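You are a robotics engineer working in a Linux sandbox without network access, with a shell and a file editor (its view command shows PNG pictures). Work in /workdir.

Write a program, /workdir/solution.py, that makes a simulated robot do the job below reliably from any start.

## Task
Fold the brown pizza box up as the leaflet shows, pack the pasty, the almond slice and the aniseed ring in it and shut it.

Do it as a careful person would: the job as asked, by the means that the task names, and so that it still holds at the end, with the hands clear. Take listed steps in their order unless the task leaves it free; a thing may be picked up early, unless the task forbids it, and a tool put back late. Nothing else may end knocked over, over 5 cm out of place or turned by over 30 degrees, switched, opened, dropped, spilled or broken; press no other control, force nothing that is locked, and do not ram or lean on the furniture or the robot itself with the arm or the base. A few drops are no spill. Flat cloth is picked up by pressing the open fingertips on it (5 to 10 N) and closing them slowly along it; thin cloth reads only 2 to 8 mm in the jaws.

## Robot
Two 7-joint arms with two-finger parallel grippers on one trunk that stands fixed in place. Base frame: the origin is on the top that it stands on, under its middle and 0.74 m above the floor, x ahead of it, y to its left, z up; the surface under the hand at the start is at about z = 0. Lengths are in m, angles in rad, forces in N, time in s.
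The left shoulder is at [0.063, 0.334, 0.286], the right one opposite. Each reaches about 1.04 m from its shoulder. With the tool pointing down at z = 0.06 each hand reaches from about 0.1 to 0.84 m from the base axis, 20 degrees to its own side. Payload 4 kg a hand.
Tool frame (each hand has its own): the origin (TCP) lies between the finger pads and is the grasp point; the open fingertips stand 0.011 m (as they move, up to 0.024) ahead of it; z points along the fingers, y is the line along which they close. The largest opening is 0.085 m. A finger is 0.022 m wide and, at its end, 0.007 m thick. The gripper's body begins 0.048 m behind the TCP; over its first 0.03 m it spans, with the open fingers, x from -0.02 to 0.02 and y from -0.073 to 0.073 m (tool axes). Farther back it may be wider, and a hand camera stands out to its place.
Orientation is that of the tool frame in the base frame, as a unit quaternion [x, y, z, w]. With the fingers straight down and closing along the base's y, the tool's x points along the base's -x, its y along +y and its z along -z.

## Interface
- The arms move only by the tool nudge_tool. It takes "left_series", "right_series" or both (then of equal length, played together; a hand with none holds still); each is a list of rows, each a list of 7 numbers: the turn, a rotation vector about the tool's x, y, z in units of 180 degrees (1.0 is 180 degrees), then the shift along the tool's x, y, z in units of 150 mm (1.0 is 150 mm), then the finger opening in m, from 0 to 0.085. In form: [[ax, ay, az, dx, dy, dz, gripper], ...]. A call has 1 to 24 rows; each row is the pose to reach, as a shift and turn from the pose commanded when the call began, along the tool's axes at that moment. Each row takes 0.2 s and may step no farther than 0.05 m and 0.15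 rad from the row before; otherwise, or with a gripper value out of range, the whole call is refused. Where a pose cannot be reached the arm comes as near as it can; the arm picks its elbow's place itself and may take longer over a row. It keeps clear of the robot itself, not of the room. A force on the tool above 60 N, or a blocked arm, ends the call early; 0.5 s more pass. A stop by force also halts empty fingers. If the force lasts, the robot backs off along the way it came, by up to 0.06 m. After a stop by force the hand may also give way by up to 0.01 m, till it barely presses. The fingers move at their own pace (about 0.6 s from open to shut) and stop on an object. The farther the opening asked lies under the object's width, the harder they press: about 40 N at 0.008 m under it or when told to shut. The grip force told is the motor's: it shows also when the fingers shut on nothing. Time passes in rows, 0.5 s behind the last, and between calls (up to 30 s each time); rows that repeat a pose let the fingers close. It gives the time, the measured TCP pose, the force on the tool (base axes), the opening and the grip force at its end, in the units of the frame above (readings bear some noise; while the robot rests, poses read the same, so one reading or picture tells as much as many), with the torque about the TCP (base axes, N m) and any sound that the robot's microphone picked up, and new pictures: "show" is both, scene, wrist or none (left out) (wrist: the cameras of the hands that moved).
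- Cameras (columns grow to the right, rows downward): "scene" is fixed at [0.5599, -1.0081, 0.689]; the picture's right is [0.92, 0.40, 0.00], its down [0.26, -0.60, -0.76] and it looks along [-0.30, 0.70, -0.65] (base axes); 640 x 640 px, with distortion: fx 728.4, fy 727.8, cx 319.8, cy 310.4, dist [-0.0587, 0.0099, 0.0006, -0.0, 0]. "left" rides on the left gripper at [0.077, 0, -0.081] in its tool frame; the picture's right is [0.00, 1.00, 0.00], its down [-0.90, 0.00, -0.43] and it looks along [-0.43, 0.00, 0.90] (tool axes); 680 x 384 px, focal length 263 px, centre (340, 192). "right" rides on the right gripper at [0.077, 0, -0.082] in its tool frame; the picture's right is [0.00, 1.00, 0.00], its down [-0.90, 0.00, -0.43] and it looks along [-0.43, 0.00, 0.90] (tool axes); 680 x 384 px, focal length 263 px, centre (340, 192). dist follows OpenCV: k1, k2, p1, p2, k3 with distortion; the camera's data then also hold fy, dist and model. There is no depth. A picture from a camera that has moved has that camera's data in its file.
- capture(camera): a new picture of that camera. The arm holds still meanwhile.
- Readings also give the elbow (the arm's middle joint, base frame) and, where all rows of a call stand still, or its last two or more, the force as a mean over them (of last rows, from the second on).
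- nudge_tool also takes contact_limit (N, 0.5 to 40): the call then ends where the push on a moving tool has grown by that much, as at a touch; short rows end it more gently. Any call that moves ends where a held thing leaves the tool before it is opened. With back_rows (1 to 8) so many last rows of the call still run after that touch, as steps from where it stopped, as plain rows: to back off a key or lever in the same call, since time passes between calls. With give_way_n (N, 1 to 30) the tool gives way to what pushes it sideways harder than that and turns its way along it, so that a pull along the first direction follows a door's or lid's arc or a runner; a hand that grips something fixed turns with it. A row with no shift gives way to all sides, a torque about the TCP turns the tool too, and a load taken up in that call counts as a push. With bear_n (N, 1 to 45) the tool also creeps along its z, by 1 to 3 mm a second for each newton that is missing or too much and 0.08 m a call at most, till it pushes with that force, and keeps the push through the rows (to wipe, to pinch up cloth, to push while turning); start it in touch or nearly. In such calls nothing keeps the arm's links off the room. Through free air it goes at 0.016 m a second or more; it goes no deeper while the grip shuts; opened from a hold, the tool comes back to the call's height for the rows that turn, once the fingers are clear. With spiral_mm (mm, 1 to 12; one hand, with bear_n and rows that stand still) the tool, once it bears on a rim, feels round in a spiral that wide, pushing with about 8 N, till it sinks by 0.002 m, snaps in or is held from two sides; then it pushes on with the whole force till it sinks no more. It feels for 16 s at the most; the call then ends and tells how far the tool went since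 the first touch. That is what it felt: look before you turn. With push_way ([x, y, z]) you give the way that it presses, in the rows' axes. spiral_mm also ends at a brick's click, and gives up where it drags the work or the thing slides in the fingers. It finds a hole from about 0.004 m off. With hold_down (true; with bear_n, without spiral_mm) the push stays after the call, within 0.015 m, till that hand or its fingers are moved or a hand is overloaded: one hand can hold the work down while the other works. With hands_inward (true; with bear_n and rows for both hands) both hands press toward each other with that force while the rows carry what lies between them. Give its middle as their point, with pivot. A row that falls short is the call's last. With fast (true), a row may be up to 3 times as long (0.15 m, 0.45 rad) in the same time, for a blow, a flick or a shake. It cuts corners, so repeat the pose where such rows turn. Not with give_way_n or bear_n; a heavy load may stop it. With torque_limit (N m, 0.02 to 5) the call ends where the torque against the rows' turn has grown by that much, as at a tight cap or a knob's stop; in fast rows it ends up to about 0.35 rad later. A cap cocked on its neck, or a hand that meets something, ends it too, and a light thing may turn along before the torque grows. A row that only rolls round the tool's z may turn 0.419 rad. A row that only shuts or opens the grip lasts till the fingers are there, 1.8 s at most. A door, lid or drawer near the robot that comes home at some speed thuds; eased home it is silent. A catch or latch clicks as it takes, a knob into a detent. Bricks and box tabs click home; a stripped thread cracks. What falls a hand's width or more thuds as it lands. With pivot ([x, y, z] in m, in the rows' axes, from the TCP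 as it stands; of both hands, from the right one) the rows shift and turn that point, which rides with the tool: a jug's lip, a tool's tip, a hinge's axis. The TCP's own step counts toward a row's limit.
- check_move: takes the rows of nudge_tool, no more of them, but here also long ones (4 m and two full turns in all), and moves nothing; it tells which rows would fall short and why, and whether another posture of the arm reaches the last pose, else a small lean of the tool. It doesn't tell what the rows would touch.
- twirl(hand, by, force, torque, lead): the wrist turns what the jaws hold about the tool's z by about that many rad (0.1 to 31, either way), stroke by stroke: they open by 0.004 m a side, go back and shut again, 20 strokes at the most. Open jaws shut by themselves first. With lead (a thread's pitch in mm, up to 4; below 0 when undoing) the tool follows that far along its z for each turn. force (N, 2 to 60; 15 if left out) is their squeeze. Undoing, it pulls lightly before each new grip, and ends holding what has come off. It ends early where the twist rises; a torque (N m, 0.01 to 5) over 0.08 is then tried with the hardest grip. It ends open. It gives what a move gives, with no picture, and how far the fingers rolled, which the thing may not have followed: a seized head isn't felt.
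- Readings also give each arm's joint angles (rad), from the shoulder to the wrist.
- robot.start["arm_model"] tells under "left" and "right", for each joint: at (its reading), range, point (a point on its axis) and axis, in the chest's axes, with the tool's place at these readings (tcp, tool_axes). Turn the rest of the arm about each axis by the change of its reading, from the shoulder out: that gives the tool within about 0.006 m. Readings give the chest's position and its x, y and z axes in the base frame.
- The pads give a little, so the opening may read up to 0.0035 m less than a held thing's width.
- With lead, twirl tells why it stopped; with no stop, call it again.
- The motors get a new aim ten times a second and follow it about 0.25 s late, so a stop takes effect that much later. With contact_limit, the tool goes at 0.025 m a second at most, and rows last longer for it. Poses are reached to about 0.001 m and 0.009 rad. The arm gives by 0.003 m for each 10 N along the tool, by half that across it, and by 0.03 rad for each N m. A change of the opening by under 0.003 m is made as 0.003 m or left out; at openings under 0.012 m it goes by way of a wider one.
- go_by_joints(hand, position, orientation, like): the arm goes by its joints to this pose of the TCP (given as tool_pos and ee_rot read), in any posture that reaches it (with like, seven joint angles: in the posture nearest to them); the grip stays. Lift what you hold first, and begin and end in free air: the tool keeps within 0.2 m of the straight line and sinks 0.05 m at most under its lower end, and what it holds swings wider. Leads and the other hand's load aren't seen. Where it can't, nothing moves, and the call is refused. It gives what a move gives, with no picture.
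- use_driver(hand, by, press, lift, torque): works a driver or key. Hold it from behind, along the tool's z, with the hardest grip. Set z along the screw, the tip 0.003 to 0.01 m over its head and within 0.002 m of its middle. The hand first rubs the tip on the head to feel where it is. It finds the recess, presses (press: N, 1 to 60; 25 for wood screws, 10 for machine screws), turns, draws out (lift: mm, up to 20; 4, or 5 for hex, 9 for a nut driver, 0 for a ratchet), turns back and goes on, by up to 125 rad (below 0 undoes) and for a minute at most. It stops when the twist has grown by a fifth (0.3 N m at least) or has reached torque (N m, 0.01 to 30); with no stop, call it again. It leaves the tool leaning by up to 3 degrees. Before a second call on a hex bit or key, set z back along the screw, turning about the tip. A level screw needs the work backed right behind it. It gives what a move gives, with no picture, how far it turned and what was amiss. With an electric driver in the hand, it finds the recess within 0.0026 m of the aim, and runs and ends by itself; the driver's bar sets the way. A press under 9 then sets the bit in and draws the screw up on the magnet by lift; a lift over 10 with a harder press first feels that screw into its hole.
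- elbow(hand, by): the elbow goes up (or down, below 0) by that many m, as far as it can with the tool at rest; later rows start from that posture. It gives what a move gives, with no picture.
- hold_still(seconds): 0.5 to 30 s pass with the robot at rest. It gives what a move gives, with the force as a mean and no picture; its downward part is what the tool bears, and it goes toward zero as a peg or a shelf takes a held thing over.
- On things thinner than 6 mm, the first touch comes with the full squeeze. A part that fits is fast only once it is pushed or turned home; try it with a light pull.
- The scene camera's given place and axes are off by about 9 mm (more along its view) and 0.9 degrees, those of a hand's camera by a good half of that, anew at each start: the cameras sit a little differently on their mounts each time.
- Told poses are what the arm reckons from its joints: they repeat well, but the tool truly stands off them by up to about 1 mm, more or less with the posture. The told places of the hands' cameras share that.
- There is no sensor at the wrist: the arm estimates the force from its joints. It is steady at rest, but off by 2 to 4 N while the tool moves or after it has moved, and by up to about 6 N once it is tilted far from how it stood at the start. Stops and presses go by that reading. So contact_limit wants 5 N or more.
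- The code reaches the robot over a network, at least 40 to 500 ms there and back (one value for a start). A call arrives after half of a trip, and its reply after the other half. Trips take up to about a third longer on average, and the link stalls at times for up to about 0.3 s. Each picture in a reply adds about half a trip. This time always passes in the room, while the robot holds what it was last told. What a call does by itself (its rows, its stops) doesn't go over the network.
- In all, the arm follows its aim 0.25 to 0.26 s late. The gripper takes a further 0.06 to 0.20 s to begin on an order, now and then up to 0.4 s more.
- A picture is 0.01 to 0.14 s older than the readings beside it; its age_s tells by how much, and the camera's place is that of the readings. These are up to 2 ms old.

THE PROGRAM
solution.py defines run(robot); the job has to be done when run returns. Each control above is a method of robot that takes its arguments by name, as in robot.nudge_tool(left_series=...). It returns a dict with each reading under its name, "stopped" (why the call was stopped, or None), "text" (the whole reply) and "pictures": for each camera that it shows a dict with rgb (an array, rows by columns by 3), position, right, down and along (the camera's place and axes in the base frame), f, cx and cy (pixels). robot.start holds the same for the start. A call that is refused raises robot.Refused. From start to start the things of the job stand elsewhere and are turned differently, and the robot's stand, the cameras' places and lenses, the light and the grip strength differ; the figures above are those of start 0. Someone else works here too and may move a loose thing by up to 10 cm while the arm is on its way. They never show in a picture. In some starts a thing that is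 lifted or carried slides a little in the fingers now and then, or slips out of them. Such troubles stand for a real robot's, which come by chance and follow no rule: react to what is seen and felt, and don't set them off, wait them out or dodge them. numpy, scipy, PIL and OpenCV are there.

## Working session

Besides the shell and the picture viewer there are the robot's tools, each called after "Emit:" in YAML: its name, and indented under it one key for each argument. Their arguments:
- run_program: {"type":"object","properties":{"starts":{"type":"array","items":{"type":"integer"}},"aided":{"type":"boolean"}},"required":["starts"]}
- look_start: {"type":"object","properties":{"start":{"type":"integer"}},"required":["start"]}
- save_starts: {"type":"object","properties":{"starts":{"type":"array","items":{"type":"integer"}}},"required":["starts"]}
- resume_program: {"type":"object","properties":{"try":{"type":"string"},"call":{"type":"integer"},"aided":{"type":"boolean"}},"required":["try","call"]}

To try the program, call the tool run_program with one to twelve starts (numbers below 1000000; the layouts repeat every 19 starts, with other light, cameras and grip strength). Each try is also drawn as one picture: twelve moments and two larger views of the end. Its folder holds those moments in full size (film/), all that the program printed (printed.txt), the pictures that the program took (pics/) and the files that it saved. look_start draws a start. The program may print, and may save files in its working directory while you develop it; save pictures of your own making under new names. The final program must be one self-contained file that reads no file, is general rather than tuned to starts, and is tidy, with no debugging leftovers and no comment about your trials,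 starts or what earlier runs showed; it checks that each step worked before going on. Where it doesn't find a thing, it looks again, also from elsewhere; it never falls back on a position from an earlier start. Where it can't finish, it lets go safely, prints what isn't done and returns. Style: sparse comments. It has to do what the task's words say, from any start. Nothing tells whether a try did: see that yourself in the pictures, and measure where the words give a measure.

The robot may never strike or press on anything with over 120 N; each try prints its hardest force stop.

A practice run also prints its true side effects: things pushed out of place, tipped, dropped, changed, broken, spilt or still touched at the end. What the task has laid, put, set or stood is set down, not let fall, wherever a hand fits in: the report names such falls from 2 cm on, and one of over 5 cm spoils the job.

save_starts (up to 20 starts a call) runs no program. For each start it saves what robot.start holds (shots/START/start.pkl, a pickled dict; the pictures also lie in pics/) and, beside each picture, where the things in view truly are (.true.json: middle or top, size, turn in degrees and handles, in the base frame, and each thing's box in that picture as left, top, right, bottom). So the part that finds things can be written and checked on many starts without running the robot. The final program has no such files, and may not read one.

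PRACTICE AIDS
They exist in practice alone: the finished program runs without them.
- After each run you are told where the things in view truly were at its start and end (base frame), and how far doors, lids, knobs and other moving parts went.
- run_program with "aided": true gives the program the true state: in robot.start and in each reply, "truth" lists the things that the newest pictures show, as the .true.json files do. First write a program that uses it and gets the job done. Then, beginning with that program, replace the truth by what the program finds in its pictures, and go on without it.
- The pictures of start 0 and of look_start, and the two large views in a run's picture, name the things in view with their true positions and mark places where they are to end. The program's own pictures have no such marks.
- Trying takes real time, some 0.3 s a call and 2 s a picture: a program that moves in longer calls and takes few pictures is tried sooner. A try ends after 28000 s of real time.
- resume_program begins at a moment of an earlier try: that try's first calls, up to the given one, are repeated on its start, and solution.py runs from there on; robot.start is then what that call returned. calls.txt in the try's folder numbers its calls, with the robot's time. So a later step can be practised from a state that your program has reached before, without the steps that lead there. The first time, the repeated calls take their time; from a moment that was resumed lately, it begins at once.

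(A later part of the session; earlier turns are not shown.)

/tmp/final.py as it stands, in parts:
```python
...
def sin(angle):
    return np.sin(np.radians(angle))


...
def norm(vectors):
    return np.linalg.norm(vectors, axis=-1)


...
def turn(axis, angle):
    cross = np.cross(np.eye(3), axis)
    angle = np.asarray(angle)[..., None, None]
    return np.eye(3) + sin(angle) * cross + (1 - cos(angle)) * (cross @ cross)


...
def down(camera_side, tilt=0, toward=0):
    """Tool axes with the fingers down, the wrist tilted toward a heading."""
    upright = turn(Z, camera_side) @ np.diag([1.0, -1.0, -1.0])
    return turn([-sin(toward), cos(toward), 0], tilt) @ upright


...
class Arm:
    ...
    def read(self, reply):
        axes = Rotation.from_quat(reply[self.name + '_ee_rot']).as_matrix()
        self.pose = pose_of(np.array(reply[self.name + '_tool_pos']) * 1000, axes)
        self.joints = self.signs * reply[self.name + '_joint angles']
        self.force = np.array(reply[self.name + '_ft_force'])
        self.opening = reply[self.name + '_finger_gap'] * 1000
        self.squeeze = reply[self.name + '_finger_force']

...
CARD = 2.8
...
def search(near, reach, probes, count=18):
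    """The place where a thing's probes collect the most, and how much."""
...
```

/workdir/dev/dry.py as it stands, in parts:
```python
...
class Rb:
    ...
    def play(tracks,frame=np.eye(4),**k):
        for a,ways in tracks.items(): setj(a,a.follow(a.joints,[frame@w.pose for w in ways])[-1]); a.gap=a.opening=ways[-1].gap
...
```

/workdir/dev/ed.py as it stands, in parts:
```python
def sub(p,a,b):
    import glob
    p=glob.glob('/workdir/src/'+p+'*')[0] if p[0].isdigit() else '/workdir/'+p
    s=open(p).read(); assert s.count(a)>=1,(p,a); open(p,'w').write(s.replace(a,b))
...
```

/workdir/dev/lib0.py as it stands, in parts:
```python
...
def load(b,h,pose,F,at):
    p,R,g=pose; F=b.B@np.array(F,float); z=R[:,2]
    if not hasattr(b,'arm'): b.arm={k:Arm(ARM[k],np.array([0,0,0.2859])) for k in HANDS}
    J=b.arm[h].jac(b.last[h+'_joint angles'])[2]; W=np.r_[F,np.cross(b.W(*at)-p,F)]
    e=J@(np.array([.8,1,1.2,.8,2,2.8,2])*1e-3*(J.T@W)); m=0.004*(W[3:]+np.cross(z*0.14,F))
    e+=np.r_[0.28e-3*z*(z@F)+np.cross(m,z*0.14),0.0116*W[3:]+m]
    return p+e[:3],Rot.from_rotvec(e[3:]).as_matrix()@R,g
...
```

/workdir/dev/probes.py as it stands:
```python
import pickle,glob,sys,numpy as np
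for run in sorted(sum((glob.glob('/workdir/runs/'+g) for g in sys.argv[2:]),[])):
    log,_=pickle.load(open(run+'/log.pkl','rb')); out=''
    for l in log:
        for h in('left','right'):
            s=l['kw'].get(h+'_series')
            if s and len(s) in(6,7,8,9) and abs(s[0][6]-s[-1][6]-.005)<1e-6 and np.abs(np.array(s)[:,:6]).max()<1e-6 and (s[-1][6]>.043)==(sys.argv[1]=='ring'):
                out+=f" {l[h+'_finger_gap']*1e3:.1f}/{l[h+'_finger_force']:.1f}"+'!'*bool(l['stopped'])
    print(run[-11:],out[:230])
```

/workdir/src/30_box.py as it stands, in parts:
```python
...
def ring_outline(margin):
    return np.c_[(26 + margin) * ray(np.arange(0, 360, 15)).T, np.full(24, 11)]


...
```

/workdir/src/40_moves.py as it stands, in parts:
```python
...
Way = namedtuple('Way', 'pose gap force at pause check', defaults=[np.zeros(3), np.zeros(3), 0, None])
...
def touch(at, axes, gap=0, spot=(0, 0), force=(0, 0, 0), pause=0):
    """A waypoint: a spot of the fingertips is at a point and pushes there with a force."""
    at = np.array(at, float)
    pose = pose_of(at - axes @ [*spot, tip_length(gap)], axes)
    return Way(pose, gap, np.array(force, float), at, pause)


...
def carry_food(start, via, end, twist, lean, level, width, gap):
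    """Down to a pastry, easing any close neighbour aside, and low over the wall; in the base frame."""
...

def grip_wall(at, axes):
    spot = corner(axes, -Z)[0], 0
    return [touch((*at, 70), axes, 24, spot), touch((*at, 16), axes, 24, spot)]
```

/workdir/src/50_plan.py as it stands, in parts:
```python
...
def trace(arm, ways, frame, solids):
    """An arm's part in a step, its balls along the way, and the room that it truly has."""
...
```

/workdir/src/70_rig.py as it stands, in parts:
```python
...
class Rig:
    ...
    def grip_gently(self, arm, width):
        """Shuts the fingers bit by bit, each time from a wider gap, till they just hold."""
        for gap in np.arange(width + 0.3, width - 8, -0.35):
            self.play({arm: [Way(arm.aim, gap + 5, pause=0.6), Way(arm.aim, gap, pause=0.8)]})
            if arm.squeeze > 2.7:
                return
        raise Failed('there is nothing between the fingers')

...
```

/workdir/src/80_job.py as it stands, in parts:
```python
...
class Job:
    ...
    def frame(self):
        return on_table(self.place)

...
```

```bash
cd /workdir && cat > dev/fd2.py <<'E'
import sys,pickle,numpy as np
np.set_printoptions(precision=1,suppress=True,linewidth=220)
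log,snaps=pickle.load(open(f'/workdir/runs/{sys.argv[1]}/log.pkl','rb'))
last=None
for l in log:
    if int(sys.argv[2])<=l['n']<=int(sys.argv[3]):
        t={k:v for k,v in l['truth'].items() if sys.argv[4] in k}
        s=str(t)
        if t and s!=last:
            print(l['n'],l['call'],s[:260]); last=s
E
python dev/fd2.py 065_start93 400 600 ring | tail -50; python - <<'E'
import pickle
log,snaps=pickle.load(open('/workdir/runs/065_start93/log.pkl','rb'))
print(log[-1].keys())
for l in log:
    if 'heard' in l.get('text','') : print(l['n'], [x for x in l['text'].split('\n') if 'heard' in x])
E
```

```text
478 nudge_tool {'aniseed ring': {'name': 'aniseed ring', 'centre': [0.188, -0.471, 0.022], 'size': [0.054, 0.051, 0.02], 'yaw': 83.0, 'tilt': 0, 'foot_top_z': [0.012, 0.033], 'n': 478}}
479 nudge_tool {'aniseed ring': {'name': 'aniseed ring', 'centre': [0.188, -0.471, 0.022], 'size': [0.054, 0.051, 0.02], 'yaw': 83.0, 'tilt': 0, 'foot_top_z': [0.012, 0.033], 'n': 479}}
480 nudge_tool {'aniseed ring': {'name': 'aniseed ring', 'centre': [0.188, -0.471, 0.022], 'size': [0.054, 0.051, 0.02], 'yaw': 84.0, 'tilt': 0, 'foot_top_z': [0.012, 0.033], 'n': 480}}
481 nudge_tool {'aniseed ring': {'name': 'aniseed ring', 'centre': [0.188, -0.471, 0.022], 'size': [0.054, 0.051, 0.02], 'yaw': 84.0, 'tilt': 0, 'foot_top_z': [0.012, 0.033], 'n': 481}}
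482 nudge_tool {'aniseed ring': {'name': 'aniseed ring', 'centre': [0.188, -0.471, 0.058], 'size': [0.054, 0.051, 0.02], 'yaw': 84.0, 'tilt': 0, 'foot_top_z': [0.048, 0.069], 'n': 482}}
483 nudge_tool {'aniseed ring': {'name': 'aniseed ring', 'centre': [0.248, -0.293, 0.058], 'size': [0.054, 0.051, 0.02], 'yaw': 180.0, 'tilt': 1, 'foot_top_z': [0.048, 0.069], 'n': 483}}
484 nudge_tool {'aniseed ring': {'name': 'aniseed ring', 'centre': [0.243, -0.238, 0.058], 'size': [0.054, 0.051, 0.02], 'yaw': -169.0, 'tilt': 0, 'foot_top_z': [0.047, 0.068], 'n': 484}}
485 nudge_tool {'aniseed ring': {'name': 'aniseed ring', 'centre': [0.242, -0.238, 0.013], 'size': [0.054, 0.051, 0.02], 'yaw': -169.0, 'tilt': 0, 'foot_top_z': [0.003, 0.024], 'n': 485}}
486 nudge_tool {'aniseed ring': {'name': 'aniseed ring', 'centre': [0.243, -0.238, 0.013], 'size': [0.054, 0.051, 0.02], 'yaw': -169.0, 'tilt': 0, 'foot_top_z': [0.003, 0.024], 'n': 486}}
487 nudge_tool {'aniseed ring': {'name': 'aniseed ring', 'centre': [0.243, -0.238, 0.013], 'size': [0.054, 0.051, 0.02], 'yaw': -169.0, 'tilt': 0, 'foot_top_z': [0.003, 0.024], 'n': 487}}
488 go_by_joints {'aniseed ring': {'name': 'aniseed ring', 'centre': [0.243, -0.238, 0.013], 'size': [0.054, 0.051, 0.02], 'yaw': -169.0, 'tilt': 0, 'foot_top_z': [0.003, 0.024], 'n': 488}}
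489 nudge_tool {'aniseed ring': {'name': 'aniseed ring', 'centre': [0.243, -0.238, 0.013], 'size': [0.054, 0.051, 0.02], 'yaw': -169.0, 'tilt': 0, 'foot_top_z': [0.003, 0.024], 'n': 489}}
490 capture {'aniseed ring': {'name': 'aniseed ring', 'centre': [0.243, -0.238, 0.013], 'size': [0.054, 0.051, 0.02], 'yaw': -169.0, 'tilt': 0, 'foot_top_z': [0.003, 0.024], 'n': 490}}
491 go_by_joints {'aniseed ring': {'name': 'aniseed ring', 'centre': [0.243, -0.238, 0.013], 'size': [0.054, 0.051, 0.02], 'yaw': -169.0, 'tilt': 0, 'foot_top_z': [0.003, 0.024], 'n': 491}}
492 go_by_joints {'aniseed ring': {'name': 'aniseed ring', 'centre': [0.243, -0.238, 0.013], 'size': [0.054, 0.051, 0.02], 'yaw': -169.0, 'tilt': 0, 'foot_top_z': [0.003, 0.024], 'n': 492}}
493 capture {'aniseed ring': {'name': 'aniseed ring', 'centre': [0.243, -0.238, 0.013], 'size': [0.054, 0.051, 0.02], 'yaw': -169.0, 'tilt': 0, 'foot_top_z': [0.003, 0.024], 'n': 493}}
494 capture {'aniseed ring': {'name': 'aniseed ring', 'centre': [0.243, -0.238, 0.013], 'size': [0.054, 0.051, 0.02], 'yaw': -169.0, 'tilt': 0, 'foot_top_z': [0.003, 0.024], 'n': 494}}
495 nudge_tool {'aniseed ring': {'name': 'aniseed ring', 'centre': [0.243, -0.238, 0.013], 'size': [0.054, 0.051, 0.02], 'yaw': -169.0, 'tilt': 0, 'foot_top_z': [0.003, 0.024], 'n': 495}}
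496 nudge_tool {'aniseed ring': {'name': 'aniseed ring', 'centre': [0.243, -0.24, 0.013], 'size': [0.054, 0.051, 0.02], 'yaw': -169.0, 'tilt': 0, 'foot_top_z': [0.003, 0.024], 'n': 496}}
497 nudge_tool {'aniseed ring': {'name': 'aniseed ring', 'centre': [0.228, -0.171, 0.013], 'size': [0.054, 0.051, 0.02], 'yaw': 161.0, 'tilt': 0, 'foot_top_z': [0.003, 0.024], 'n': 497}}
498 nudge_tool {'aniseed ring': {'name': 'aniseed ring', 'centre': [0.229, -0.172, 0.013], 'size': [0.054, 0.051, 0.02], 'yaw': 161.0, 'tilt': 0, 'foot_top_z': [0.003, 0.024], 'n': 498}}
499 nudge_tool {'aniseed ring': {'name': 'aniseed ring', 'centre': [0.229, -0.172, 0.013], 'size': [0.054, 0.051, 0.02], 'yaw': 161.0, 'tilt': 0, 'foot_top_z': [0.003, 0.024], 'n': 499}}
500 capture {'aniseed ring': {'name': 'aniseed ring', 'centre': [0.229, -0.172, 0.013], 'size': [0.054, 0.051, 0.02], 'yaw': 161.0, 'tilt': 0, 'foot_top_z': [0.003, 0.024], 'n': 500}}
501 capture {'aniseed ring': {'name': 'aniseed ring', 'centre': [0.229, -0.172, 0.013], 'size': [0.054, 0.051, 0.02], 'yaw': 161.0, 'tilt': 0, 'foot_top_z': [0.003, 0.024], 'n': 501}}
502 capture {'aniseed ring': {'name': 'aniseed ring', 'centre': [0.229, -0.172, 0.013], 'size': [0.054, 0.051, 0.02], 'yaw': 161.0, 'tilt': 0, 'foot_top_z': [0.003, 0.024], 'n': 502}}
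503 nudge_tool {'aniseed ring': {'name': 'aniseed ring', 'centre': [0.229, -0.172, 0.013], 'size': [0.054, 0.051, 0.02], 'yaw': 161.0, 'tilt': 0, 'foot_top_z': [0.003, 0.024], 'n': 503}}
504 go_by_joints {'aniseed ring': {'name': 'aniseed ring', 'centre': [0.229, -0.172, 0.013], 'size': [0.054, 0.051, 0.02], 'yaw': 161.0, 'tilt': 0, 'foot_top_z': [0.003, 0.024], 'n': 504}}
505 go_by_joints {'aniseed ring': {'name': 'aniseed ring', 'centre': [0.229, -0.172, 0.013], 'size': [0.054, 0.051, 0.02], 'yaw': 161.0, 'tilt': 0, 'foot_top_z': [0.003, 0.024], 'n': 505}}
506 nudge_tool {'aniseed ring': {'name': 'aniseed ring', 'centre': [0.229, -0.172, 0.013], 'size': [0.054, 0.051, 0.02], 'yaw': 161.0, 'tilt': 0, 'foot_top_z': [0.003, 0.024], 'n': 506}}
507 go_by_joints {'aniseed ring': {'name': 'aniseed ring', 'centre': [0.229, -0.172, 0.013], 'size': [0.054, 0.051, 0.02], 'yaw': 161.0, 'tilt': 0, 'foot_top_z': [0.003, 0.024], 'n': 507}}
508 go_by_joints {'aniseed ring': {'name': 'aniseed ring', 'centre': [0.229, -0.172, 0.013], 'size': [0.054, 0.051, 0.02], 'yaw': 161.0, 'tilt': 0, 'foot_top_z': [0.003, 0.024], 'n': 508}}
509 capture {'aniseed ring': {'name': 'aniseed ring', 'centre': [0.229, -0.172, 0.013], 'size': [0.054, 0.051, 0.02], 'yaw': 161.0, 'tilt': 0, 'foot_top_z': [0.003, 0.024], 'n': 509}}
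510 capture {'aniseed ring': {'name': 'aniseed ring', 'centre': [0.229, -0.172, 0.013], 'size': [0.054, 0.051, 0.02], 'yaw': 161.0, 'tilt': 0, 'foot_top_z': [0.003, 0.024], 'n': 510}}
511 capture {'aniseed ring': {'name': 'aniseed ring', 'centre': [0.229, -0.172, 0.013], 'size': [0.054, 0.051, 0.02], 'yaw': 161.0, 'tilt': 0, 'foot_top_z': [0.003, 0.024], 'n': 511}}
512 nudge_tool {'aniseed ring': {'name': 'aniseed ring', 'centre': [0.232, -0.173, 0.015], 'size': [0.054, 0.051, 0.02], 'yaw': 163.0, 'tilt': 1, 'foot_top_z': [0.005, 0.026], 'n': 512}}
513 nudge_tool {'aniseed ring': {'name': 'aniseed ring', 'centre': [0.228, -0.172, 0.013], 'size': [0.054, 0.051, 0.02], 'yaw': 163.0, 'tilt': 0, 'foot_top_z': [0.003, 0.024], 'n': 513}}
514 capture {'aniseed ring': {'name': 'aniseed ring', 'centre': [0.228, -0.172, 0.013], 'size': [0.054, 0.051, 0.02], 'yaw': 163.0, 'tilt': 0, 'foot_top_z': [0.003, 0.024], 'n': 514}}
515 capture {'aniseed ring': {'name': 'aniseed ring', 'centre': [0.228, -0.172, 0.013], 'size': [0.054, 0.051, 0.02], 'yaw': 163.0, 'tilt': 0, 'foot_top_z': [0.003, 0.024], 'n': 515}}
516 capture {'aniseed ring': {'name': 'aniseed ring', 'centre': [0.228, -0.172, 0.013], 'size': [0.054, 0.051, 0.02], 'yaw': 163.0, 'tilt': 0, 'foot_top_z': [0.003, 0.024], 'n': 516}}
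517 go_by_joints {'aniseed ring': {'name': 'aniseed ring', 'centre': [0.228, -0.172, 0.013], 'size': [0.054, 0.051, 0.02], 'yaw': 163.0, 'tilt': 0, 'foot_top_z': [0.003, 0.024], 'n': 517}}
518 go_by_joints {'aniseed ring': {'name': 'aniseed ring', 'centre': [0.228, -0.172, 0.013], 'size': [0.054, 0.051, 0.02], 'yaw': 163.0, 'tilt': 0, 'foot_top_z': [0.003, 0.024], 'n': 518}}
519 go_by_joints {'aniseed ring': {'name': 'aniseed ring', 'centre': [0.228, -0.172, 0.013], 'size': [0.054, 0.051, 0.02], 'yaw': 163.0, 'tilt': 0, 'foot_top_z': [0.003, 0.024], 'n': 519}}
520 go_by_joints {'aniseed ring': {'name': 'aniseed ring', 'centre': [0.228, -0.172, 0.013], 'size': [0.054, 0.051, 0.02], 'yaw': 163.0, 'tilt': 0, 'foot_top_z': [0.003, 0.024], 'n': 520}}
521 go_by_joints {'aniseed ring': {'name': 'aniseed ring', 'centre': [0.228, -0.172, 0.013], 'size': [0.054, 0.051, 0.02], 'yaw': 163.0, 'tilt': 0, 'foot_top_z': [0.003, 0.024], 'n': 521}}
522 capture {'aniseed ring': {'name': 'aniseed ring', 'centre': [0.228, -0.172, 0.013], 'size': [0.054, 0.051, 0.02], 'yaw': 163.0, 'tilt': 0, 'foot_top_z': [0.003, 0.024], 'n': 522}}
523 capture {'aniseed ring': {'name': 'aniseed ring', 'centre': [0.228, -0.172, 0.013], 'size': [0.054, 0.051, 0.02], 'yaw': 163.0, 'tilt': 0, 'foot_top_z': [0.003, 0.024], 'n': 523}}
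524 capture {'aniseed ring': {'name': 'aniseed ring', 'centre': [0.228, -0.172, 0.013], 'size': [0.054, 0.051, 0.02], 'yaw': 163.0, 'tilt': 0, 'foot_top_z': [0.003, 0.024], 'n': 524}}
525 nudge_tool {'aniseed ring': {'name': 'aniseed ring', 'centre': [0.228, -0.172, 0.013], 'size': [0.054, 0.051, 0.02], 'yaw': 163.0, 'tilt': 0, 'foot_top_z': [0.003, 0.024], 'n': 525}}
526 nudge_tool {'aniseed ring': {'name': 'aniseed ring', 'centre': [0.228, -0.172, 0.013], 'size': [0.054, 0.051, 0.02], 'yaw': 163.0, 'tilt': 0, 'foot_top_z': [0.003, 0.024], 'n': 526}}
527 capture {'aniseed ring': {'name': 'aniseed ring', 'centre': [0.228, -0.172, 0.013], 'size': [0.054, 0.051, 0.02], 'yaw': 163.0, 'tilt': 0, 'foot_top_z': [0.003, 0.024], 'n': 527}}
dict_keys(['stopped', 'text', 't', 'left_tool_pos', 'left_ee_rot', 'left_ft_force', 'left_moment', 'left_finger_gap', 'left_finger_force', 'left_joint angles', 'left_elbow', 'right_tool_pos', 'right_ee_rot', 'right_ft_force', 'right_moment', 'right_finger_gap', 'right_finger_force', 'right_joint angles', 'right_elbow', 'chest position', 'chest axes', 'call', 'kw', 'n', 'truth', 'aims'])
211 ['heard: click, click']
```

```bash
cd /workdir && sed -n '/^def carry_lid/,/^def carry_food/p' src/40_moves.py; grep -n "heard\|crack" runs/065_start93/trace.txt | cut -c1-200 | head -20; tail -25 runs/065_start93/trace.txt | cut -c1-260
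```

```text
def carry_lid(side, wall, lid, wing, camera_side, tilt):
    """One hand's half of bringing the lid forward with its wings pressed in."""
    def on_wing(wall, lid, wing, push=0, outside=0, above=0):
        axes = (turn(X, tilt + np.interp(wall + lid, [95, 122], [0, 30])) @ turn(Y, 16 * side)
                @ down(camera_side))
        at = lid_point(wall, lid, 141, 24 * sin(wing)) + (side * (83.4 + 28 * cos(wing) + outside), 0, above)
        return touch(at, axes, 0, corner(axes, -side * X), -side * push * X)

    return [on_wing(wall, lid, wing, 0, 25, 60), on_wing(wall, lid, wing, 0, 20),
            *(on_wing(wall, lid, *tuck) for tuck in np.linspace((wing, 0), (92, 7), 6)),
            *(on_wing(*folds, 92, 7) for folds in np.linspace((wall, lid), (58, 37), 5)[1:]),
            *(on_wing(*folds, 92, 7) for folds in ((67, 42), (76, 46), (83, 50), (90, 55), (90, 60))),
            on_wing(90, 60, 90, 4), on_wing(90, 60, 85, 0, 3), on_wing(90, 60, 85, 0, 25, 20)]


def press_lid(axes):
    def pressing(lid, push=0, pause=0):
        return touch(lid_point(90, lid, 128, -1.4), axes, 0, corner(axes, -Z), -push * Z, pause)

    return [touch((0, -5, 165), axes), *map(pressing, (55, 65, 75, 82)), pressing(90, 2),
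            pressing(90, 10, 7), pressing(90), pressing(80), touch((0, -30, 150), axes)]


def carry_food(start, via, end, twist, lean, level, width, gap):
21:#211 594s   ! heard: click, click
#387 990s   look left 290 pas2.00e[-0.  -1.2] alm0.43 ani0.87
#389 997s   look right 290 alm2.00e[-1.1  0.3] ani1.74e[-1.9  0.8] pas1.71e[-2.5 -0.3]
#407 1054s    grip 35.2 2.9
#412 1066s   look left 290 pas1.86e[-2.1 -0.5] alm0.50 alm0.51 ani0.82
#416 1077s   look right 290 alm2.00e[-0.8  0. ] ani1.73e[-1.   0.4] alm1.52e[0.7 3.2]
#432 1131s    grip 36.5 3.4
#438 1147s   look left 290 alm1.99e[ 0.1 -1.1] ani0.87
#441 1152s   look right 290 ani1.77e[-1.6  1.1]
#444 1160s SLIDE
#459 1210s     pre [ 194.9 -223.6  379.3] err[ 0.4 -1.6 -0.3] bw=43(46) lid=31(29) rw=55(50) lw=45(50)
#459 1210s     [ 194.9 -223.6  379.3] err[ 0.4 -1.6 -0.3]  ani1.36e[ 0.6 -1.7]
#468 1241s   ! stopped in row 9 (right hand): the held thing left the tool; the commanded pose is now the measured one
#475 1261s   ! stopped in row 9 (right hand): the held thing left the tool; the commanded pose is now the measured one
#481 1277s    grip 47.7 2.8
#487 1289s   look right 290 ani1.74e[-3.8 -0.8]
#490 1293s     False [ 194.9 -223.6  379.3] err[ 0.4 -1.6 -0.3] bw=43(46) lid=31(29) rw=55(50) lw=45(50)
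#490 1293s SLIDE
#502 1332s     pre [ 195.  -134.8  349. ] err[-1.  -0.8 -0.4] bw=45 lid=25(28) rw=51 lw=44
#502 1332s     [ 195.  -134.8  349. ] err[-1.  -0.8 -0.4] 
#502 1332s STEP lead the wings into the box r:at[125. 139.] tilt32@-59 cam-172 l:at[-128.  142.] tilt22@138 cam-176
#511 1357s     pre [ 195.7 -133.   348.6] err[-0.3  1.  -0.7] bw=47(45) lid=27 rw=52(50) lw=41(50)
#516 1367s     True [ 193.6 -134.3  351.2] err[0.1 0.2 0.2] bw=87 lid=61(65) rw=96(87) lw=87
#516 1367s STEP press the lid shut l:at[ 0. -5.] tilt0@-180 cam180
#524 1392s     pre [ 193.3 -135.3  350.8] err[-0.2 -0.8 -0.1] bw=84 lid=68(65) rw=96(87) lw=87
#529 1405s     True [ 193.1 -136.1  350.8] err[-0.4 -1.6 -0.1] bw=90 lid=91 rw=96(87)
```

```bash
cd /workdir && cat > dev/lidfood.py <<'E'
import sys,pickle,numpy as np,glob,re
np.set_printoptions(precision=1,suppress=True,linewidth=220)
for run in sorted(sum((glob.glob('/workdir/runs/'+g) for g in sys.argv[1:]),[])):
    log,_=pickle.load(open(run+'/log.pkl','rb'))
    tr=open(run+'/trace.txt').read()
    m=re.search(r'#(\d+) \d+s STEP lead',tr)
    if not m: continue
    n=int(m[1])
    rows=[];
    for l in log:
        if l['n']>=n and l['call']=='nudge_tool':
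            T=l['truth']
            rows.append([T[k]['centre'] for k in T if any(x in k for x in('pasty','slice','ring'))])
    r=np.array(rows)*1e3
    d=np.stack([np.linalg.norm(r[:,a]-r[:,b],axis=1) for a,b in((0,1),(0,2),(1,2))],1)
    print(run[-11:],'dist change',np.ptp(d,axis=0),'z',np.ptp(r[:,:,2],axis=0))
E
python dev/lidfood.py '065_*' '061_*'; python - <<'E'
import pickle
log,snaps=pickle.load(open('/workdir/runs/065_start93/log.pkl','rb'))
for l in log:
    if l['n'] in (511,512,513):
        print(l['n'],{k:(v['centre'],v['yaw'],v['tilt']) for k,v in l['truth'].items() if v['n']==l['n']}, l['left_ft_force'],l['right_ft_force'])
for l in log:
    if 464<=l['n']<=483 and l['call']=='nudge_tool':
        s=l['kw'].get('right_series') or l['kw'].get('left_series')
        print(l['n'],l['t'],[round(x[6]*1e3,1) for x in s][::3],l['right_finger_gap'],l['right_finger_force'],l['right_ft_force'],l['right_tool_pos'],l['stopped'] and l['stopped'][:30], l['truth']['aniseed ring']['centre'],l['truth']['aniseed ring']['yaw'])
E
```

```text
Traceback (most recent call last):
  File "/workdir/dev/lidfood.py", line 14, in <module>
    r=np.array(rows)*1e3
      ~~~~~~~~^^^^^^
ValueError: setting an array element with a sequence. The requested array has an inhomogeneous shape after 1 dimensions. The detected shape was (6,) + inhomogeneous part.
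Traceback (most recent call last):
  File "<stdin>", line 5, in <module>
KeyError: 'centre'
```

```bash
cd /workdir && python - <<'E'
import pickle
log,snaps=pickle.load(open('/workdir/runs/065_start93/log.pkl','rb'))
for l in log:
    if l['n'] in (511,512,513):
        print(l['n'],{k:(v.get('centre'),v.get('yaw'),v.get('tilt')) for k,v in l['truth'].items() if v.get('n')==l['n']}, l['left_ft_force'],l['right_ft_force'])
for l in log:
    if 464<=l['n']<=483 and l['call']=='nudge_tool':
        s=l['kw'].get('right_series') or l['kw'].get('left_series')
        print(l['n'],l['t'],[round(x[6]*1e3,1) for x in s][::4],l['right_finger_gap'],l['right_finger_force'],l['right_ft_force'],l['right_tool_pos'],l['stopped'] and l['stopped'][:30], l['truth']['aniseed ring']['centre'],l['truth']['aniseed ring']['yaw'])
E
sed -i "s/rows.append(\[T\[k\]\['centre'\] for k in T if any(x in k for x in('pasty','slice','ring'))\])/rows.append([T[k]['centre'] for k in ('pasty','almond slice','aniseed ring')])/" dev/lidfood.py; python dev/lidfood.py '065_*' '061_*'
```

```text
Traceback (most recent call last):
  File "<stdin>", line 5, in <module>
KeyError: 'left_ft_force'
Traceback (most recent call last):
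  File "/workdir/dev/lidfood.py", line 13, in <module>
    rows.append([T[k]['centre'] for k in ('pasty','almond slice','aniseed ring')])
                 ~^^^
KeyError: 'pasty'
```

```bash
cd /workdir && python - <<'E'
import pickle
log,snaps=pickle.load(open('/workdir/runs/065_start93/log.pkl','rb'))
for l in log:
    if l['n'] in (511,512,513):
        print(l['n'],{k:(v.get('centre'),v.get('yaw'),v.get('tilt')) for k,v in l['truth'].items() if v.get('n')==l['n'] and 'centre' in v}, l.get('left_ft_force'),l.get('right_ft_force'))
for l in log:
    if 464<=l['n']<=483 and l['call']=='nudge_tool':
        s=l['kw'].get('right_series') or l['kw'].get('left_series')
        print(l['n'],l['t'],[round(x[6]*1e3,1) for x in s][::4],l['right_finger_gap'],l['right_finger_force'],l['right_ft_force'],l['right_tool_pos'],l['stopped'] and l['stopped'][:30], l['truth']['aniseed ring']['centre'],l['truth']['aniseed ring']['yaw'])
E
```

```text
511 {'brown pizza box': ([0.196, -0.134, 0.002], -11.0, 0), 'pasty': ([0.204, -0.094, 0.014], -10.0, 0), 'almond slice': ([0.154, -0.161, 0.014], -11.0, 0), 'aniseed ring': ([0.229, -0.172, 0.013], 161.0, 0), 'right wing': ([0.31, -0.02, 0.117], None, None), 'left wing': ([0.131, 0.014, 0.117], None, None), 'flap': ([0.224, 0.017, 0.197], None, None), 'leaflet': ([0.412, -0.047, 0.133], -89.0, 0), 'lid': ([0.222, 0.007, 0.111], None, None), 'right back ear': ([0.276, -0.058, 0.02], None, None), 'left back ear': ([0.149, -0.034, 0.02], None, None), 'right side': ([0.281, -0.15, 0.021], None, None), 'back wall': ([0.215, -0.031, 0.015], None, None), 'left side': ([0.111, -0.118, 0.021], None, None), 'rim': ([0.179, -0.221, 0.04], None, None)} None None
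512 {'brown pizza box': ([0.199, -0.135, 0.003], -9.0, 1), 'pasty': ([0.206, -0.095, 0.015], -9.0, 1), 'almond slice': ([0.158, -0.164, 0.015], -9.0, 1), 'aniseed ring': ([0.232, -0.173, 0.015], 163.0, 1), 'left wing': ([0.118, -0.107, 0.08], None, None), 'right wing': ([0.277, -0.131, 0.083], None, None), 'flap': ([0.189, -0.185, 0.129], None, None), 'right side': ([0.284, -0.149, 0.024], None, None), 'left side': ([0.113, -0.122, 0.021], None, None), 'rim': ([0.184, -0.223, 0.041], None, None), 'lid': ([0.201, -0.109, 0.091], None, None), 'inner wall': ([0.185, -0.219, 0.023], None, None), 'front wall': ([0.184, -0.226, 0.022], None, None), 'left back ear': ([0.148, -0.038, 0.021], None, None), 'right back ear': ([0.276, -0.058, 0.023], None, None)} [-3.7, 3.3, 0.7] [3.8, -1.5, 1.0]
513 {'brown pizza box': ([0.194, -0.135, 0.002], -9.0, 0), 'pasty': ([0.201, -0.094, 0.014], -9.0, 0), 'almond slice': ([0.153, -0.163, 0.014], -9.0, 0), 'aniseed ring': ([0.228, -0.172, 0.013], 163.0, 0), 'left wing': ([0.114, -0.109, 0.074], None, None), 'right wing': ([0.278, -0.135, 0.074], None, None), 'left side': ([0.108, -0.121, 0.021], None, None), 'right side': ([0.279, -0.148, 0.021], None, None), 'flap': ([0.185, -0.192, 0.117], None, None), 'lid': ([0.197, -0.113, 0.085], None, None), 'rim': ([0.18, -0.222, 0.04], None, None), 'inner wall': ([0.181, -0.218, 0.021], None, None), 'front wall': ([0.179, -0.225, 0.021], None, None), 'left back ear': ([0.144, -0.037, 0.021], None, None), 'right back ear': ([0.272, -0.057, 0.02], None, None)} [0.8, 3.2, -1.8] [-0.7, -1.1, 2.1]
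465 1232.4 [80.0, 80.0, 80.0, 82.0, 80.0, 80.0] 0.0804 0.0 [1.2, -0.2, 0.8] [0.188, -0.4741, 0.0375] None [0.189, -0.471, 0.022] 82.0
466 1235.4 [57.3, 52.3, 52.3] 0.0528 1.1 [1.2, -0.1, 1.4] [0.1878, -0.4738, 0.0375] None [0.188, -0.471, 0.022] 83.0
467 1238.4 [56.9, 51.9, 51.9] 0.0523 2.3 [1.2, -0.1, 1.7] [0.1878, -0.4738, 0.0376] None [0.188, -0.471, 0.022] 83.0
468 1241.3 [56.6, 51.6, 51.6] 0.0521 0.0 [1.6, -0.4, 1.0] [0.1878, -0.474, 0.0376] stopped in row 9 (right hand): [0.188, -0.471, 0.022] 83.0
469 1242.4 [51.6] 0.0521 0.1 [1.6, -0.4, 1.0] [0.1878, -0.474, 0.0376] None [0.188, -0.471, 0.022] 83.0
470 1245.4 [56.2, 51.2, 51.2] 0.0511 0.6 [1.8, -0.3, 1.1] [0.1878, -0.474, 0.0376] None [0.188, -0.471, 0.022] 83.0
471 1248.5 [55.9, 50.9, 50.9] 0.0511 0.0 [1.7, -0.4, 1.1] [0.1878, -0.474, 0.0376] None [0.188, -0.471, 0.022] 83.0
472 1251.5 [55.5, 50.5, 50.5] 0.0511 0.0 [1.7, -0.4, 1.0] [0.1878, -0.474, 0.0376] None [0.188, -0.471, 0.022] 83.0
473 1254.6 [55.2, 50.2, 50.2] 0.0509 1.3 [1.6, 0.0, 1.4] [0.1878, -0.474, 0.0377] None [0.188, -0.471, 0.022] 83.0
474 1257.7 [54.8, 49.8, 49.8] 0.0504 1.8 [1.6, -0.1, 1.7] [0.1878, -0.474, 0.0378] None [0.188, -0.471, 0.022] 83.0
475 1260.6 [54.5, 49.5, 49.5] 0.0516 0.0 [0.8, -0.3, 0.7] [0.1877, -0.474, 0.0372] stopped in row 9 (right hand): [0.188, -0.471, 0.022] 83.0
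476 1261.6 [49.5] 0.0492 1.6 [0.8, -0.4, 0.7] [0.1877, -0.474, 0.0372] None [0.188, -0.471, 0.022] 83.0
477 1264.6 [54.1, 49.1, 49.1] 0.0492 0.4 [0.9, -0.2, 1.1] [0.1877, -0.474, 0.0372] None [0.188, -0.471, 0.022] 83.0
478 1267.6 [53.8, 48.8, 48.8] 0.0497 0.7 [0.9, -0.4, 0.9] [0.1877, -0.474, 0.0372] None [0.188, -0.471, 0.022] 83.0
479 1270.7 [53.4, 48.4, 48.4] 0.0492 2.1 [0.5, -0.7, 1.3] [0.1877, -0.4742, 0.0383] None [0.188, -0.471, 0.022] 83.0
480 1273.8 [53.1, 48.1, 48.1] 0.0487 2.5 [1.0, -1.9, 1.6] [0.1879, -0.4745, 0.038] None [0.188, -0.471, 0.022] 84.0
481 1276.6 [52.7, 47.7, 47.7] 0.0485 2.8 [0.8, -1.5, 0.9] [0.1878, -0.4745, 0.0379] None [0.188, -0.471, 0.022] 84.0
482 1278.0 [47.7] 0.0485 2.8 [1.1, 0.3, 0.1] [0.1874, -0.4736, 0.0741] None [0.188, -0.471, 0.058] 84.0
483 1283.6 [47.7, 47.7, 47.7, 47.7, 47.7, 47.7] 0.0485 2.5 [0.5, -1.9, 1.0] [0.2514, -0.2926, 0.0738] None [0.248, -0.293, 0.058] 180.0
```

```bash
cd /workdir && timeout 100 python dev/probes.py other '065_*' '061_*' 2>&1 | cut -c1-200; python - <<'E'
import pickle,glob,numpy as np
for run in sorted(glob.glob('/workdir/runs/06[15]_*')):
    log,_=pickle.load(open(run+'/log.pkl','rb'))
    for i,l in enumerate(log):
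        for h in('left','right'):
            s=l['kw'].get(h+'_series')
            if s and len(s) in(6,7,8,9) and abs(s[0][6]-s[-1][6]-.005)<1e-6 and np.abs(np.array(s)[:,:6]).max()<1e-6 and l['stopped']:
                print(run[-11:],l['n'],'cmd %.1f read %.1f/%.1f prev %.1f/%.1f next %.1f/%.1f dt %.1f prevdt %.1f'%(s[-1][6]*1e3,l[h+'_finger_gap']*1e3,l[h+'_finger_force'],log[i-1][h+'_finger_gap']*1e3,log[i-1][h+'_finger_force'],log[i+1][h+'_finger_gap']*1e3,log[i+1][h+'_finger_force'],l['t']-log[i-1]['t'],log[i+2]['t']-log[i+1]['t']),l['stopped'][:18])
E
cat dev/build.sh; cat dev/x3.py; ls dev | tr '\n' ' '
```

```text
061_start38  37.2/0.4 37.2/0.1 37.2/0.0 36.7/2.1 36.4/1.5 35.5/6.1 37.9/0.1 37.9/0.1 37.9/0.0 37.6/2.3 37.6/2.8
061_start39  36.8/0.3 36.8/0.0 36.8/0.1 36.3/0.8 36.3/0.3 36.3/1.3 36.1/1.5 36.1/2.0 35.7/2.1! 35.7/2.1 35.2/4.5 37.3/0.0 37.3/0.0 36.3/0.3 36.3/0.1 36.3/0.0 35.7/0.1 35.7/0.1 35.7/1.0 35.2/1.9 35.2/1
061_start40  37.2/0.1 37.2/0.0 37.2/0.0 36.7/1.2 36.3/2.4 36.3/2.4 36.3/2.7 36.3/1.9 35.9/3.6 38.4/0.0 38.4/0.2 38.0/1.3 37.6/2.1 37.6/2.1 37.6/2.0 37.6/2.5 37.6/3.7
061_start41  37.2/0.0 37.2/0.1 36.7/1.1 36.7/0.4 36.3/1.7 36.3/2.3 36.3/2.4 35.9/7.4! 35.9/2.6 35.3/2.6! 35.3/3.0 38.9/0.0 38.0/0.3 38.0/0.1 37.6/1.8 37.6/2.1 37.6/3.3
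061_start42  37.2/0.1 37.2/0.0 36.8/1.3 36.8/1.3 36.4/1.7 36.4/2.6 36.0/3.0 38.4/0.1 38.4/0.2 38.0/1.4 38.0/0.5 37.6/1.7 37.6/3.1
061_start45  38.1/0.1 36.6/0.1 36.6/0.0 36.3/1.3 36.6/0.8 36.3/2.0 35.9/3.3 38.5/0.0 38.5/0.2 37.7/1.4 38.1/0.8 37.7/2.5 37.7/3.2
061_start46  37.2/0.2 37.2/0.2 36.9/0.5 37.2/0.3 36.3/1.2! 36.3/1.6 36.3/1.8 36.0/3.0 38.4/0.0 38.4/0.0 38.1/0.9 38.1/0.5 37.5/1.7 37.5/2.0 37.5/3.2
061_start49  38.0/0.2 37.0/0.2 37.0/0.0 36.3/1.4 36.3/0.7 36.3/1.9 36.0/3.3 38.3/0.0 38.3/0.1 38.0/1.0 38.0/0.7 37.6/2.4 37.6/3.2
061_start52  38.0/0.0 37.2/0.1 37.2/0.2 36.8/1.5 36.8/0.2 35.6/5.9 38.0/0.1 38.0/0.0 38.0/0.1 37.6/1.5 37.6/3.0
061_start53 
061_start54  37.7/0.3 36.7/0.3 36.7/0.5 36.7/0.1 36.4/1.7 36.0/2.4 36.0/2.9 38.4/0.0 38.4/0.1 38.1/1.1 38.1/0.5 37.7/1.9 37.7/2.9
061_start56  38.2/0.0 36.7/0.4 36.7/0.0 36.4/1.5 36.7/1.1 36.4/2.0 36.0/2.9 38.5/0.0 38.5/0.1 37.4/1.2 38.2/0.7 37.4/2.2 37.4/3.2
065_start62  37.3/0.0 37.3/0.1 36.8/1.1 36.8/0.3 36.8/2.3 36.3/2.6 36.3/3.3 38.0/0.5 38.0/0.1 38.0/0.0 37.5/2.1 37.5/2.6 37.5/3.4
065_start63  37.2/0.1 37.2/0.4 36.5/0.7 36.9/0.1 36.5/1.6 36.5/1.6 35.9/2.2 35.9/2.1 35.9/3.3 38.4/0.0 38.4/0.1 38.0/1.3 38.0/0.2 37.6/1.1 37.6/1.8 37.6/2.3 37.6/4.0
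065_start66  37.2/0.0 37.2/0.0 37.2/0.1 36.8/0.8 36.4/1.7 36.4/2.3 36.4/2.1 36.4/2.4 36.0/4.2 38.4/0.1 38.4/0.0 38.0/0.7 38.0/0.3 37.6/2.0 37.6/2.7 37.6/2.6 37.6/4.6
065_start67  37.1/0.0 37.1/0.0 36.5/0.0 36.5/0.1 36.0/1.6 36.5/1.4 36.0/2.3 35.5/3.0 38.4/0.8 38.4/0.1 38.1/1.0 38.1/0.5 37.6/1.5 37.6/3.0
065_start69  38.1/0.2 36.9/0.0 36.9/0.1 36.3/1.3 36.3/0.8 36.3/2.0 36.0/3.2 38.4/0.2 38.4/0.1 38.1/1.7 37.5/2.3 38.1/1.2 37.5/0.7! 44.7/0.0!
065_start70  37.7/0.2 37.7/0.1 37.2/1.5 36.8/2.0 36.8/2.5 36.8/3.0 38.4/0.4 38.4/0.0 37.9/1.6 37.9/0.1 37.7/2.4 37.7/2.1 37.7/2.9
065_start72  37.2/0.2 37.2/0.1 36.7/1.3 36.7/0.3 36.7/1.6 36.5/2.6 36.5/2.9 37.9/0.2 37.9/0.0 37.9/0.9 37.9/0.3 37.7/1.6 37.7/2.3 37.7/3.5!
065_start73  37.6/0.2 36.9/0.1 36.9/0.1 36.9/0.1 36.1/0.9 36.1/0.0 35.7/2.1 35.7/2.6 35.3/3.4 38.4/0.1 38.4/0.1 38.0/1.6 38.0/1.2 37.6/2.5 37.6/3.5 38.4/0.1 38.4/0.0 38.0/1.4 38.0/1.0 37.6/3.0
065_start74 
065_start91  37.2/0.1 37.2/0.0 36.8/1.2 36.8/0.4 36.8/1.9 36.4/2.7 36.4/2.9 38.0/0.1 38.0/0.1 38.0/0.0 37.6/1.8 37.6/2.5 37.6/2.9
065_start92  37.6/0.1 37.6/0.0 36.7/0.2 36.7/0.4 36.4/2.1 36.0/2.0 36.0/3.1 37.2/0.1 37.2/0.1 37.2/0.0 36.4/1.3 36.4/2.2 35.5/5.8 37.9/0.0 37.9/0.1 37.9/0.2 37.6/1.4 37.6/2.8
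065_start93  37.2/0.0 37.2/0.1 36.7/1.3 36.7/0.3 36.5/1.9 36.5/2.4 36.0/3.2 37.2/0.1 37.2/0.2 36.7/0.4 36.7/0.8 36.5/1.8 36.5/2.7 36.0/2.9 38.4/0.0 38.4/0.2 37.7/1.0 37.9/0.6 37.7/2.5 37.7/3.4
061_start39 361 cmd 34.5 read 35.7/2.1 prev 36.1/2.0 next 35.7/1.3 dt 3.1 prevdt 2.9 stopped in row 9 (
061_start39 390 cmd 33.8 read 34.0/0.1 prev 35.2/1.2 next 35.2/2.0 dt 2.9 prevdt 2.9 stopped in row 9 (
061_start39 436 cmd 52.3 read 52.9/1.1 prev 80.0/0.0 next 53.1/1.9 dt 3.0 prevdt 2.8 stopped in row 9 (
061_start41 375 cmd 34.8 read 35.9/7.4 prev 36.3/2.4 next 35.9/2.7 dt 2.7 prevdt 0.9 stopped in row 9 (
061_start41 379 cmd 34.1 read 35.3/2.6 prev 35.9/2.6 next 35.3/2.6 dt 2.9 prevdt 2.8 stopped in row 9 (
061_start45 430 cmd 51.6 read 52.2/0.0 prev 52.5/2.5 next 52.2/0.3 dt 2.6 prevdt 2.8 stopped in row 9 (
061_start46 382 cmd 35.9 read 36.3/1.2 prev 37.2/0.3 next 36.3/1.9 dt 2.6 prevdt 3.3 stopped in row 9 (
061_start46 427 cmd 51.2 read 52.1/0.1 prev 52.7/1.7 next 52.7/2.2 dt 3.1 prevdt 2.8 stopped in row 9 (
061_start56 415 cmd 50.5 read 51.1/0.1 prev 51.1/1.6 next 51.1/0.1 dt 2.6 prevdt 2.8 stopped in row 9 (
065_start67 428 cmd 51.6 read 52.5/0.0 prev 52.5/2.3 next 52.5/0.8 dt 2.6 prevdt 2.6 stopped in row 8 (
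065_start69 366 cmd 36.5 read 37.5/0.7 prev 38.1/1.2 next 37.5/2.4 dt 2.5 prevdt 2.8 stopped in row 9 (
065_start69 368 cmd 36.2 read 44.7/0.0 prev 37.5/2.4 next 37.5/5.0 dt 2.8 prevdt 1.3 stopped in row 9 (
065_start69 387 cmd 51.9 read 52.8/0.1 prev 52.8/2.3 next 52.8/0.0 dt 3.4 prevdt 2.8 stopped in row 9 (
065_start69 391 cmd 50.9 read 53.1/0.0 prev 52.5/0.9 next 50.7/1.6 dt 2.8 prevdt 2.8 stopped in row 9 (
065_start72 403 cmd 36.2 read 37.7/3.5 prev 37.7/2.3 next 37.7/4.0 dt 3.4 prevdt 1.4 stopped in row 9 (
065_start91 414 cmd 51.6 read 52.0/0.4 prev 52.4/1.5 next 52.0/1.2 dt 2.4 prevdt 2.8 stopped in row 8 (
065_start93 468 cmd 51.6 read 52.1/0.0 prev 52.3/2.3 next 52.1/0.1 dt 2.9 prevdt 3.0 stopped in row 9 (
065_start93 475 cmd 49.5 read 51.6/0.0 prev 50.4/1.8 next 49.2/1.6 dt 2.9 prevdt 3.0 stopped in row 9 (
cd /workdir; cat src/*.py "$@" dev/trace.py > solution.py
def run(robot):
    job=restore(robot)
    try:
        if 'lead' not in _S['left'][0][0] and 'shut' not in _S['left'][0][0]:
            if _S['tag']!='pack': job.fold(rest_of(job,FOLDING))
            job.pack()
        job.shut()
    finally: job.leave()
an1.py an2.py an3.py an4.py an5.py armdata.py build.sh dry.py drys.py e1.py e10.py e11.py e12.py e13.py e14.py e15.py e16.py e17.py e18.py e19.py e2.py e20.py e21.py e22.py e23.py e24.py e3.py e4.py e5.py e6.py e7.py e8.py e9.py ed.py errs.py fall.py fd.py fd2.py first.py fitk.py front.py hold.py kin.py lg.py lib0.py lidfood.py mall.py maps.py mk.sh moved.py mr.py ms.py pp.py probes.py resume.py rm.py s1.py sall.py sheet.py sv.py tr.sh trace.py trk.py v0.py v1.py v2.py vis.py x1.py x2.py x3.py x4.py x5.py x6.py x7.py 
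```

```bash
cd /workdir && cp -r src src_065
python - <<'E'
exec(open('/workdir/dev/ed.py').read())
sub('30','(26 + margin)','(26.2 + margin)')
sub('70','''        for gap in np.arange(width + 0.3, width - 8, -0.35):
            self.play({arm: [Way(arm.aim, gap + 5, pause=0.6), Way(arm.aim, gap, pause=0.8)]})
            if arm.squeeze > 2.7:
                return
''','''        gap = width - 1.5
        while gap > width - 10:
            self.play({arm: [Way(arm.aim, gap + 5, pause=0.6), Way(arm.aim, gap, pause=1)]})
            if arm.squeeze > 2.1:
                return
            gap -= (3.3 - arm.squeeze) / 2.6
''')
between('40','def carry_food','def grip_wall','''def carry_food(start, via, end, twist, lean, grip):
    """Down to a pastry, easing any close neighbour aside, and low over the wall; in the base frame."""
    def hand(at, height, gap=grip.width):
        return touch((*at[:2], height + 11 * sin(abs(lean))), down(at[2]) @ turn(Y, lean), gap)

    via, end = np.r_[via[:2], start[2] + 0.7 * twist], np.r_[end[:2], start[2] + twist]
    above, close, between = (hand(start, height, grip.gap) for height in (75, grip.level + 28, grip.level + 15))
    clear, spread = (np.clip(grip.width + extra, grip.gap, 85) for extra in (12, 24))
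    return [above, close, between._replace(pause=0.4), *(between._replace(gap=gap, pause=0.6) for gap in (spread, clear)),
            hand(start, grip.level + 3)._replace(gap=clear),
            *(hand(at, 51 + grip.hang) for at in [*np.linspace(start, via, 9), *np.linspace(via, end, 4)[1:]]),
            hand(end, CARD + 4 + grip.hang), hand(end, 75)]


''')
E
sed -n '/^def carry_food/,/^def grip_wall/p' src/40_moves.py | tail -8; cat dev/ed.py; sed -n 1,35p src/50_plan.py; grep -n "level\|grips_on\|plan_carry\|grip_gently\|search_food" dev/trace.py dev/dry.py dev/resume.py
```

```text
    clear, spread = (np.clip(grip.width + extra, grip.gap, 85) for extra in (12, 24))
    return [above, close, between._replace(pause=0.4), *(between._replace(gap=gap, pause=0.6) for gap in (spread, clear)),
            hand(start, grip.level + 3)._replace(gap=clear),
            *(hand(at, 51 + grip.hang) for at in [*np.linspace(start, via, 9), *np.linspace(via, end, 4)[1:]]),
            hand(end, CARD + 4 + grip.hang), hand(end, 75)]


def grip_wall(at, axes):
def sub(p,a,b):
    import glob
    p=glob.glob('/workdir/src/'+p+'*')[0] if p[0].isdigit() else '/workdir/'+p
    s=open(p).read(); assert s.count(a)>=1,(p,a); open(p,'w').write(s.replace(a,b))
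def between(p,a,b,new):
    import glob
    p=glob.glob('/workdir/src/'+p+'*')[0]; s=open(p).read(); i=s.index(a); j=s.index(b,i+1) if b else len(s); open(p,'w').write(s[:i]+new+s[j:])
# ---------------------------------------------------------------- planning

Part = namedtuple('Part', 'arm ways joints number', defaults=[0])
CHANCE = np.random.default_rng(0)
TWIST_MERIT = (800, 1200, 1800), (EASY, 6, 0)  # by N mm; a great twist turns the held box


class Room:
    """The table and what stands on it."""

    def __init__(self, table, board, leaflet):
        self.table, self.board, self.leaflet = table, board, leaflet
        self.edges = spatial.ConvexHull(table).equations
        heading = leaflet[2] + wrap(cv2.minAreaRect(np.float32(table))[2] - leaflet[2], 45)
        back = max((table @ ray(heading + 90)).max(), leaflet[:2] @ ray(heading + 90) + 96)
        self.wall = Solid(on_table([*(back + 500) * ray(heading + 90), heading]), (3000, 500, 3000))

    @property
    def things(self):
        return [board_solid(self.board), leaflet_solid(self.leaflet), self.wall]

    @property
    def solids(self):
        return self.things + ROBOT_BODY

    def inside(self, points):
        """How far points lie inside the table's edge."""
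        return -(points[..., :2] @ self.edges[:, :2].T + self.edges[:, 2]).max(-1)

    def around(self, card, frames, slack=0):
        """The room round points of the card in some frames; where flat, it passes under the robot."""
        return np.minimum(clearance(carried(frames, card), 0, self.things),
                          clearance(carried(frames, card[card[:, 2] > 6]), -slack, ROBOT_BODY))


dev/trace.py:56:_sf=search_food
dev/trace.py:57:def search_food(v,food,*a):
dev/trace.py:68:_gg=Rig.grip_gently
dev/trace.py:70:Rig.grip_gently=_g
dev/dry.py:12:    rig.play=play; rig.swing=setj; rig.views=lambda *a:[]; rig.feel_through=lambda a,w,f:play({a:w},f); job.measure=lambda *a:None; rig.grip_gently=lambda *a:None
dev/dry.py:23:            p=pl(d[food.name]); globals()['search_food']=lambda *a:(p,2); job.carry(food,{f:pl(d[f.name]) for f in FOODS if f not in job.packed}); job.packed[food]=np.r_[food.slot,0]; out.append(food.name[:3])
```

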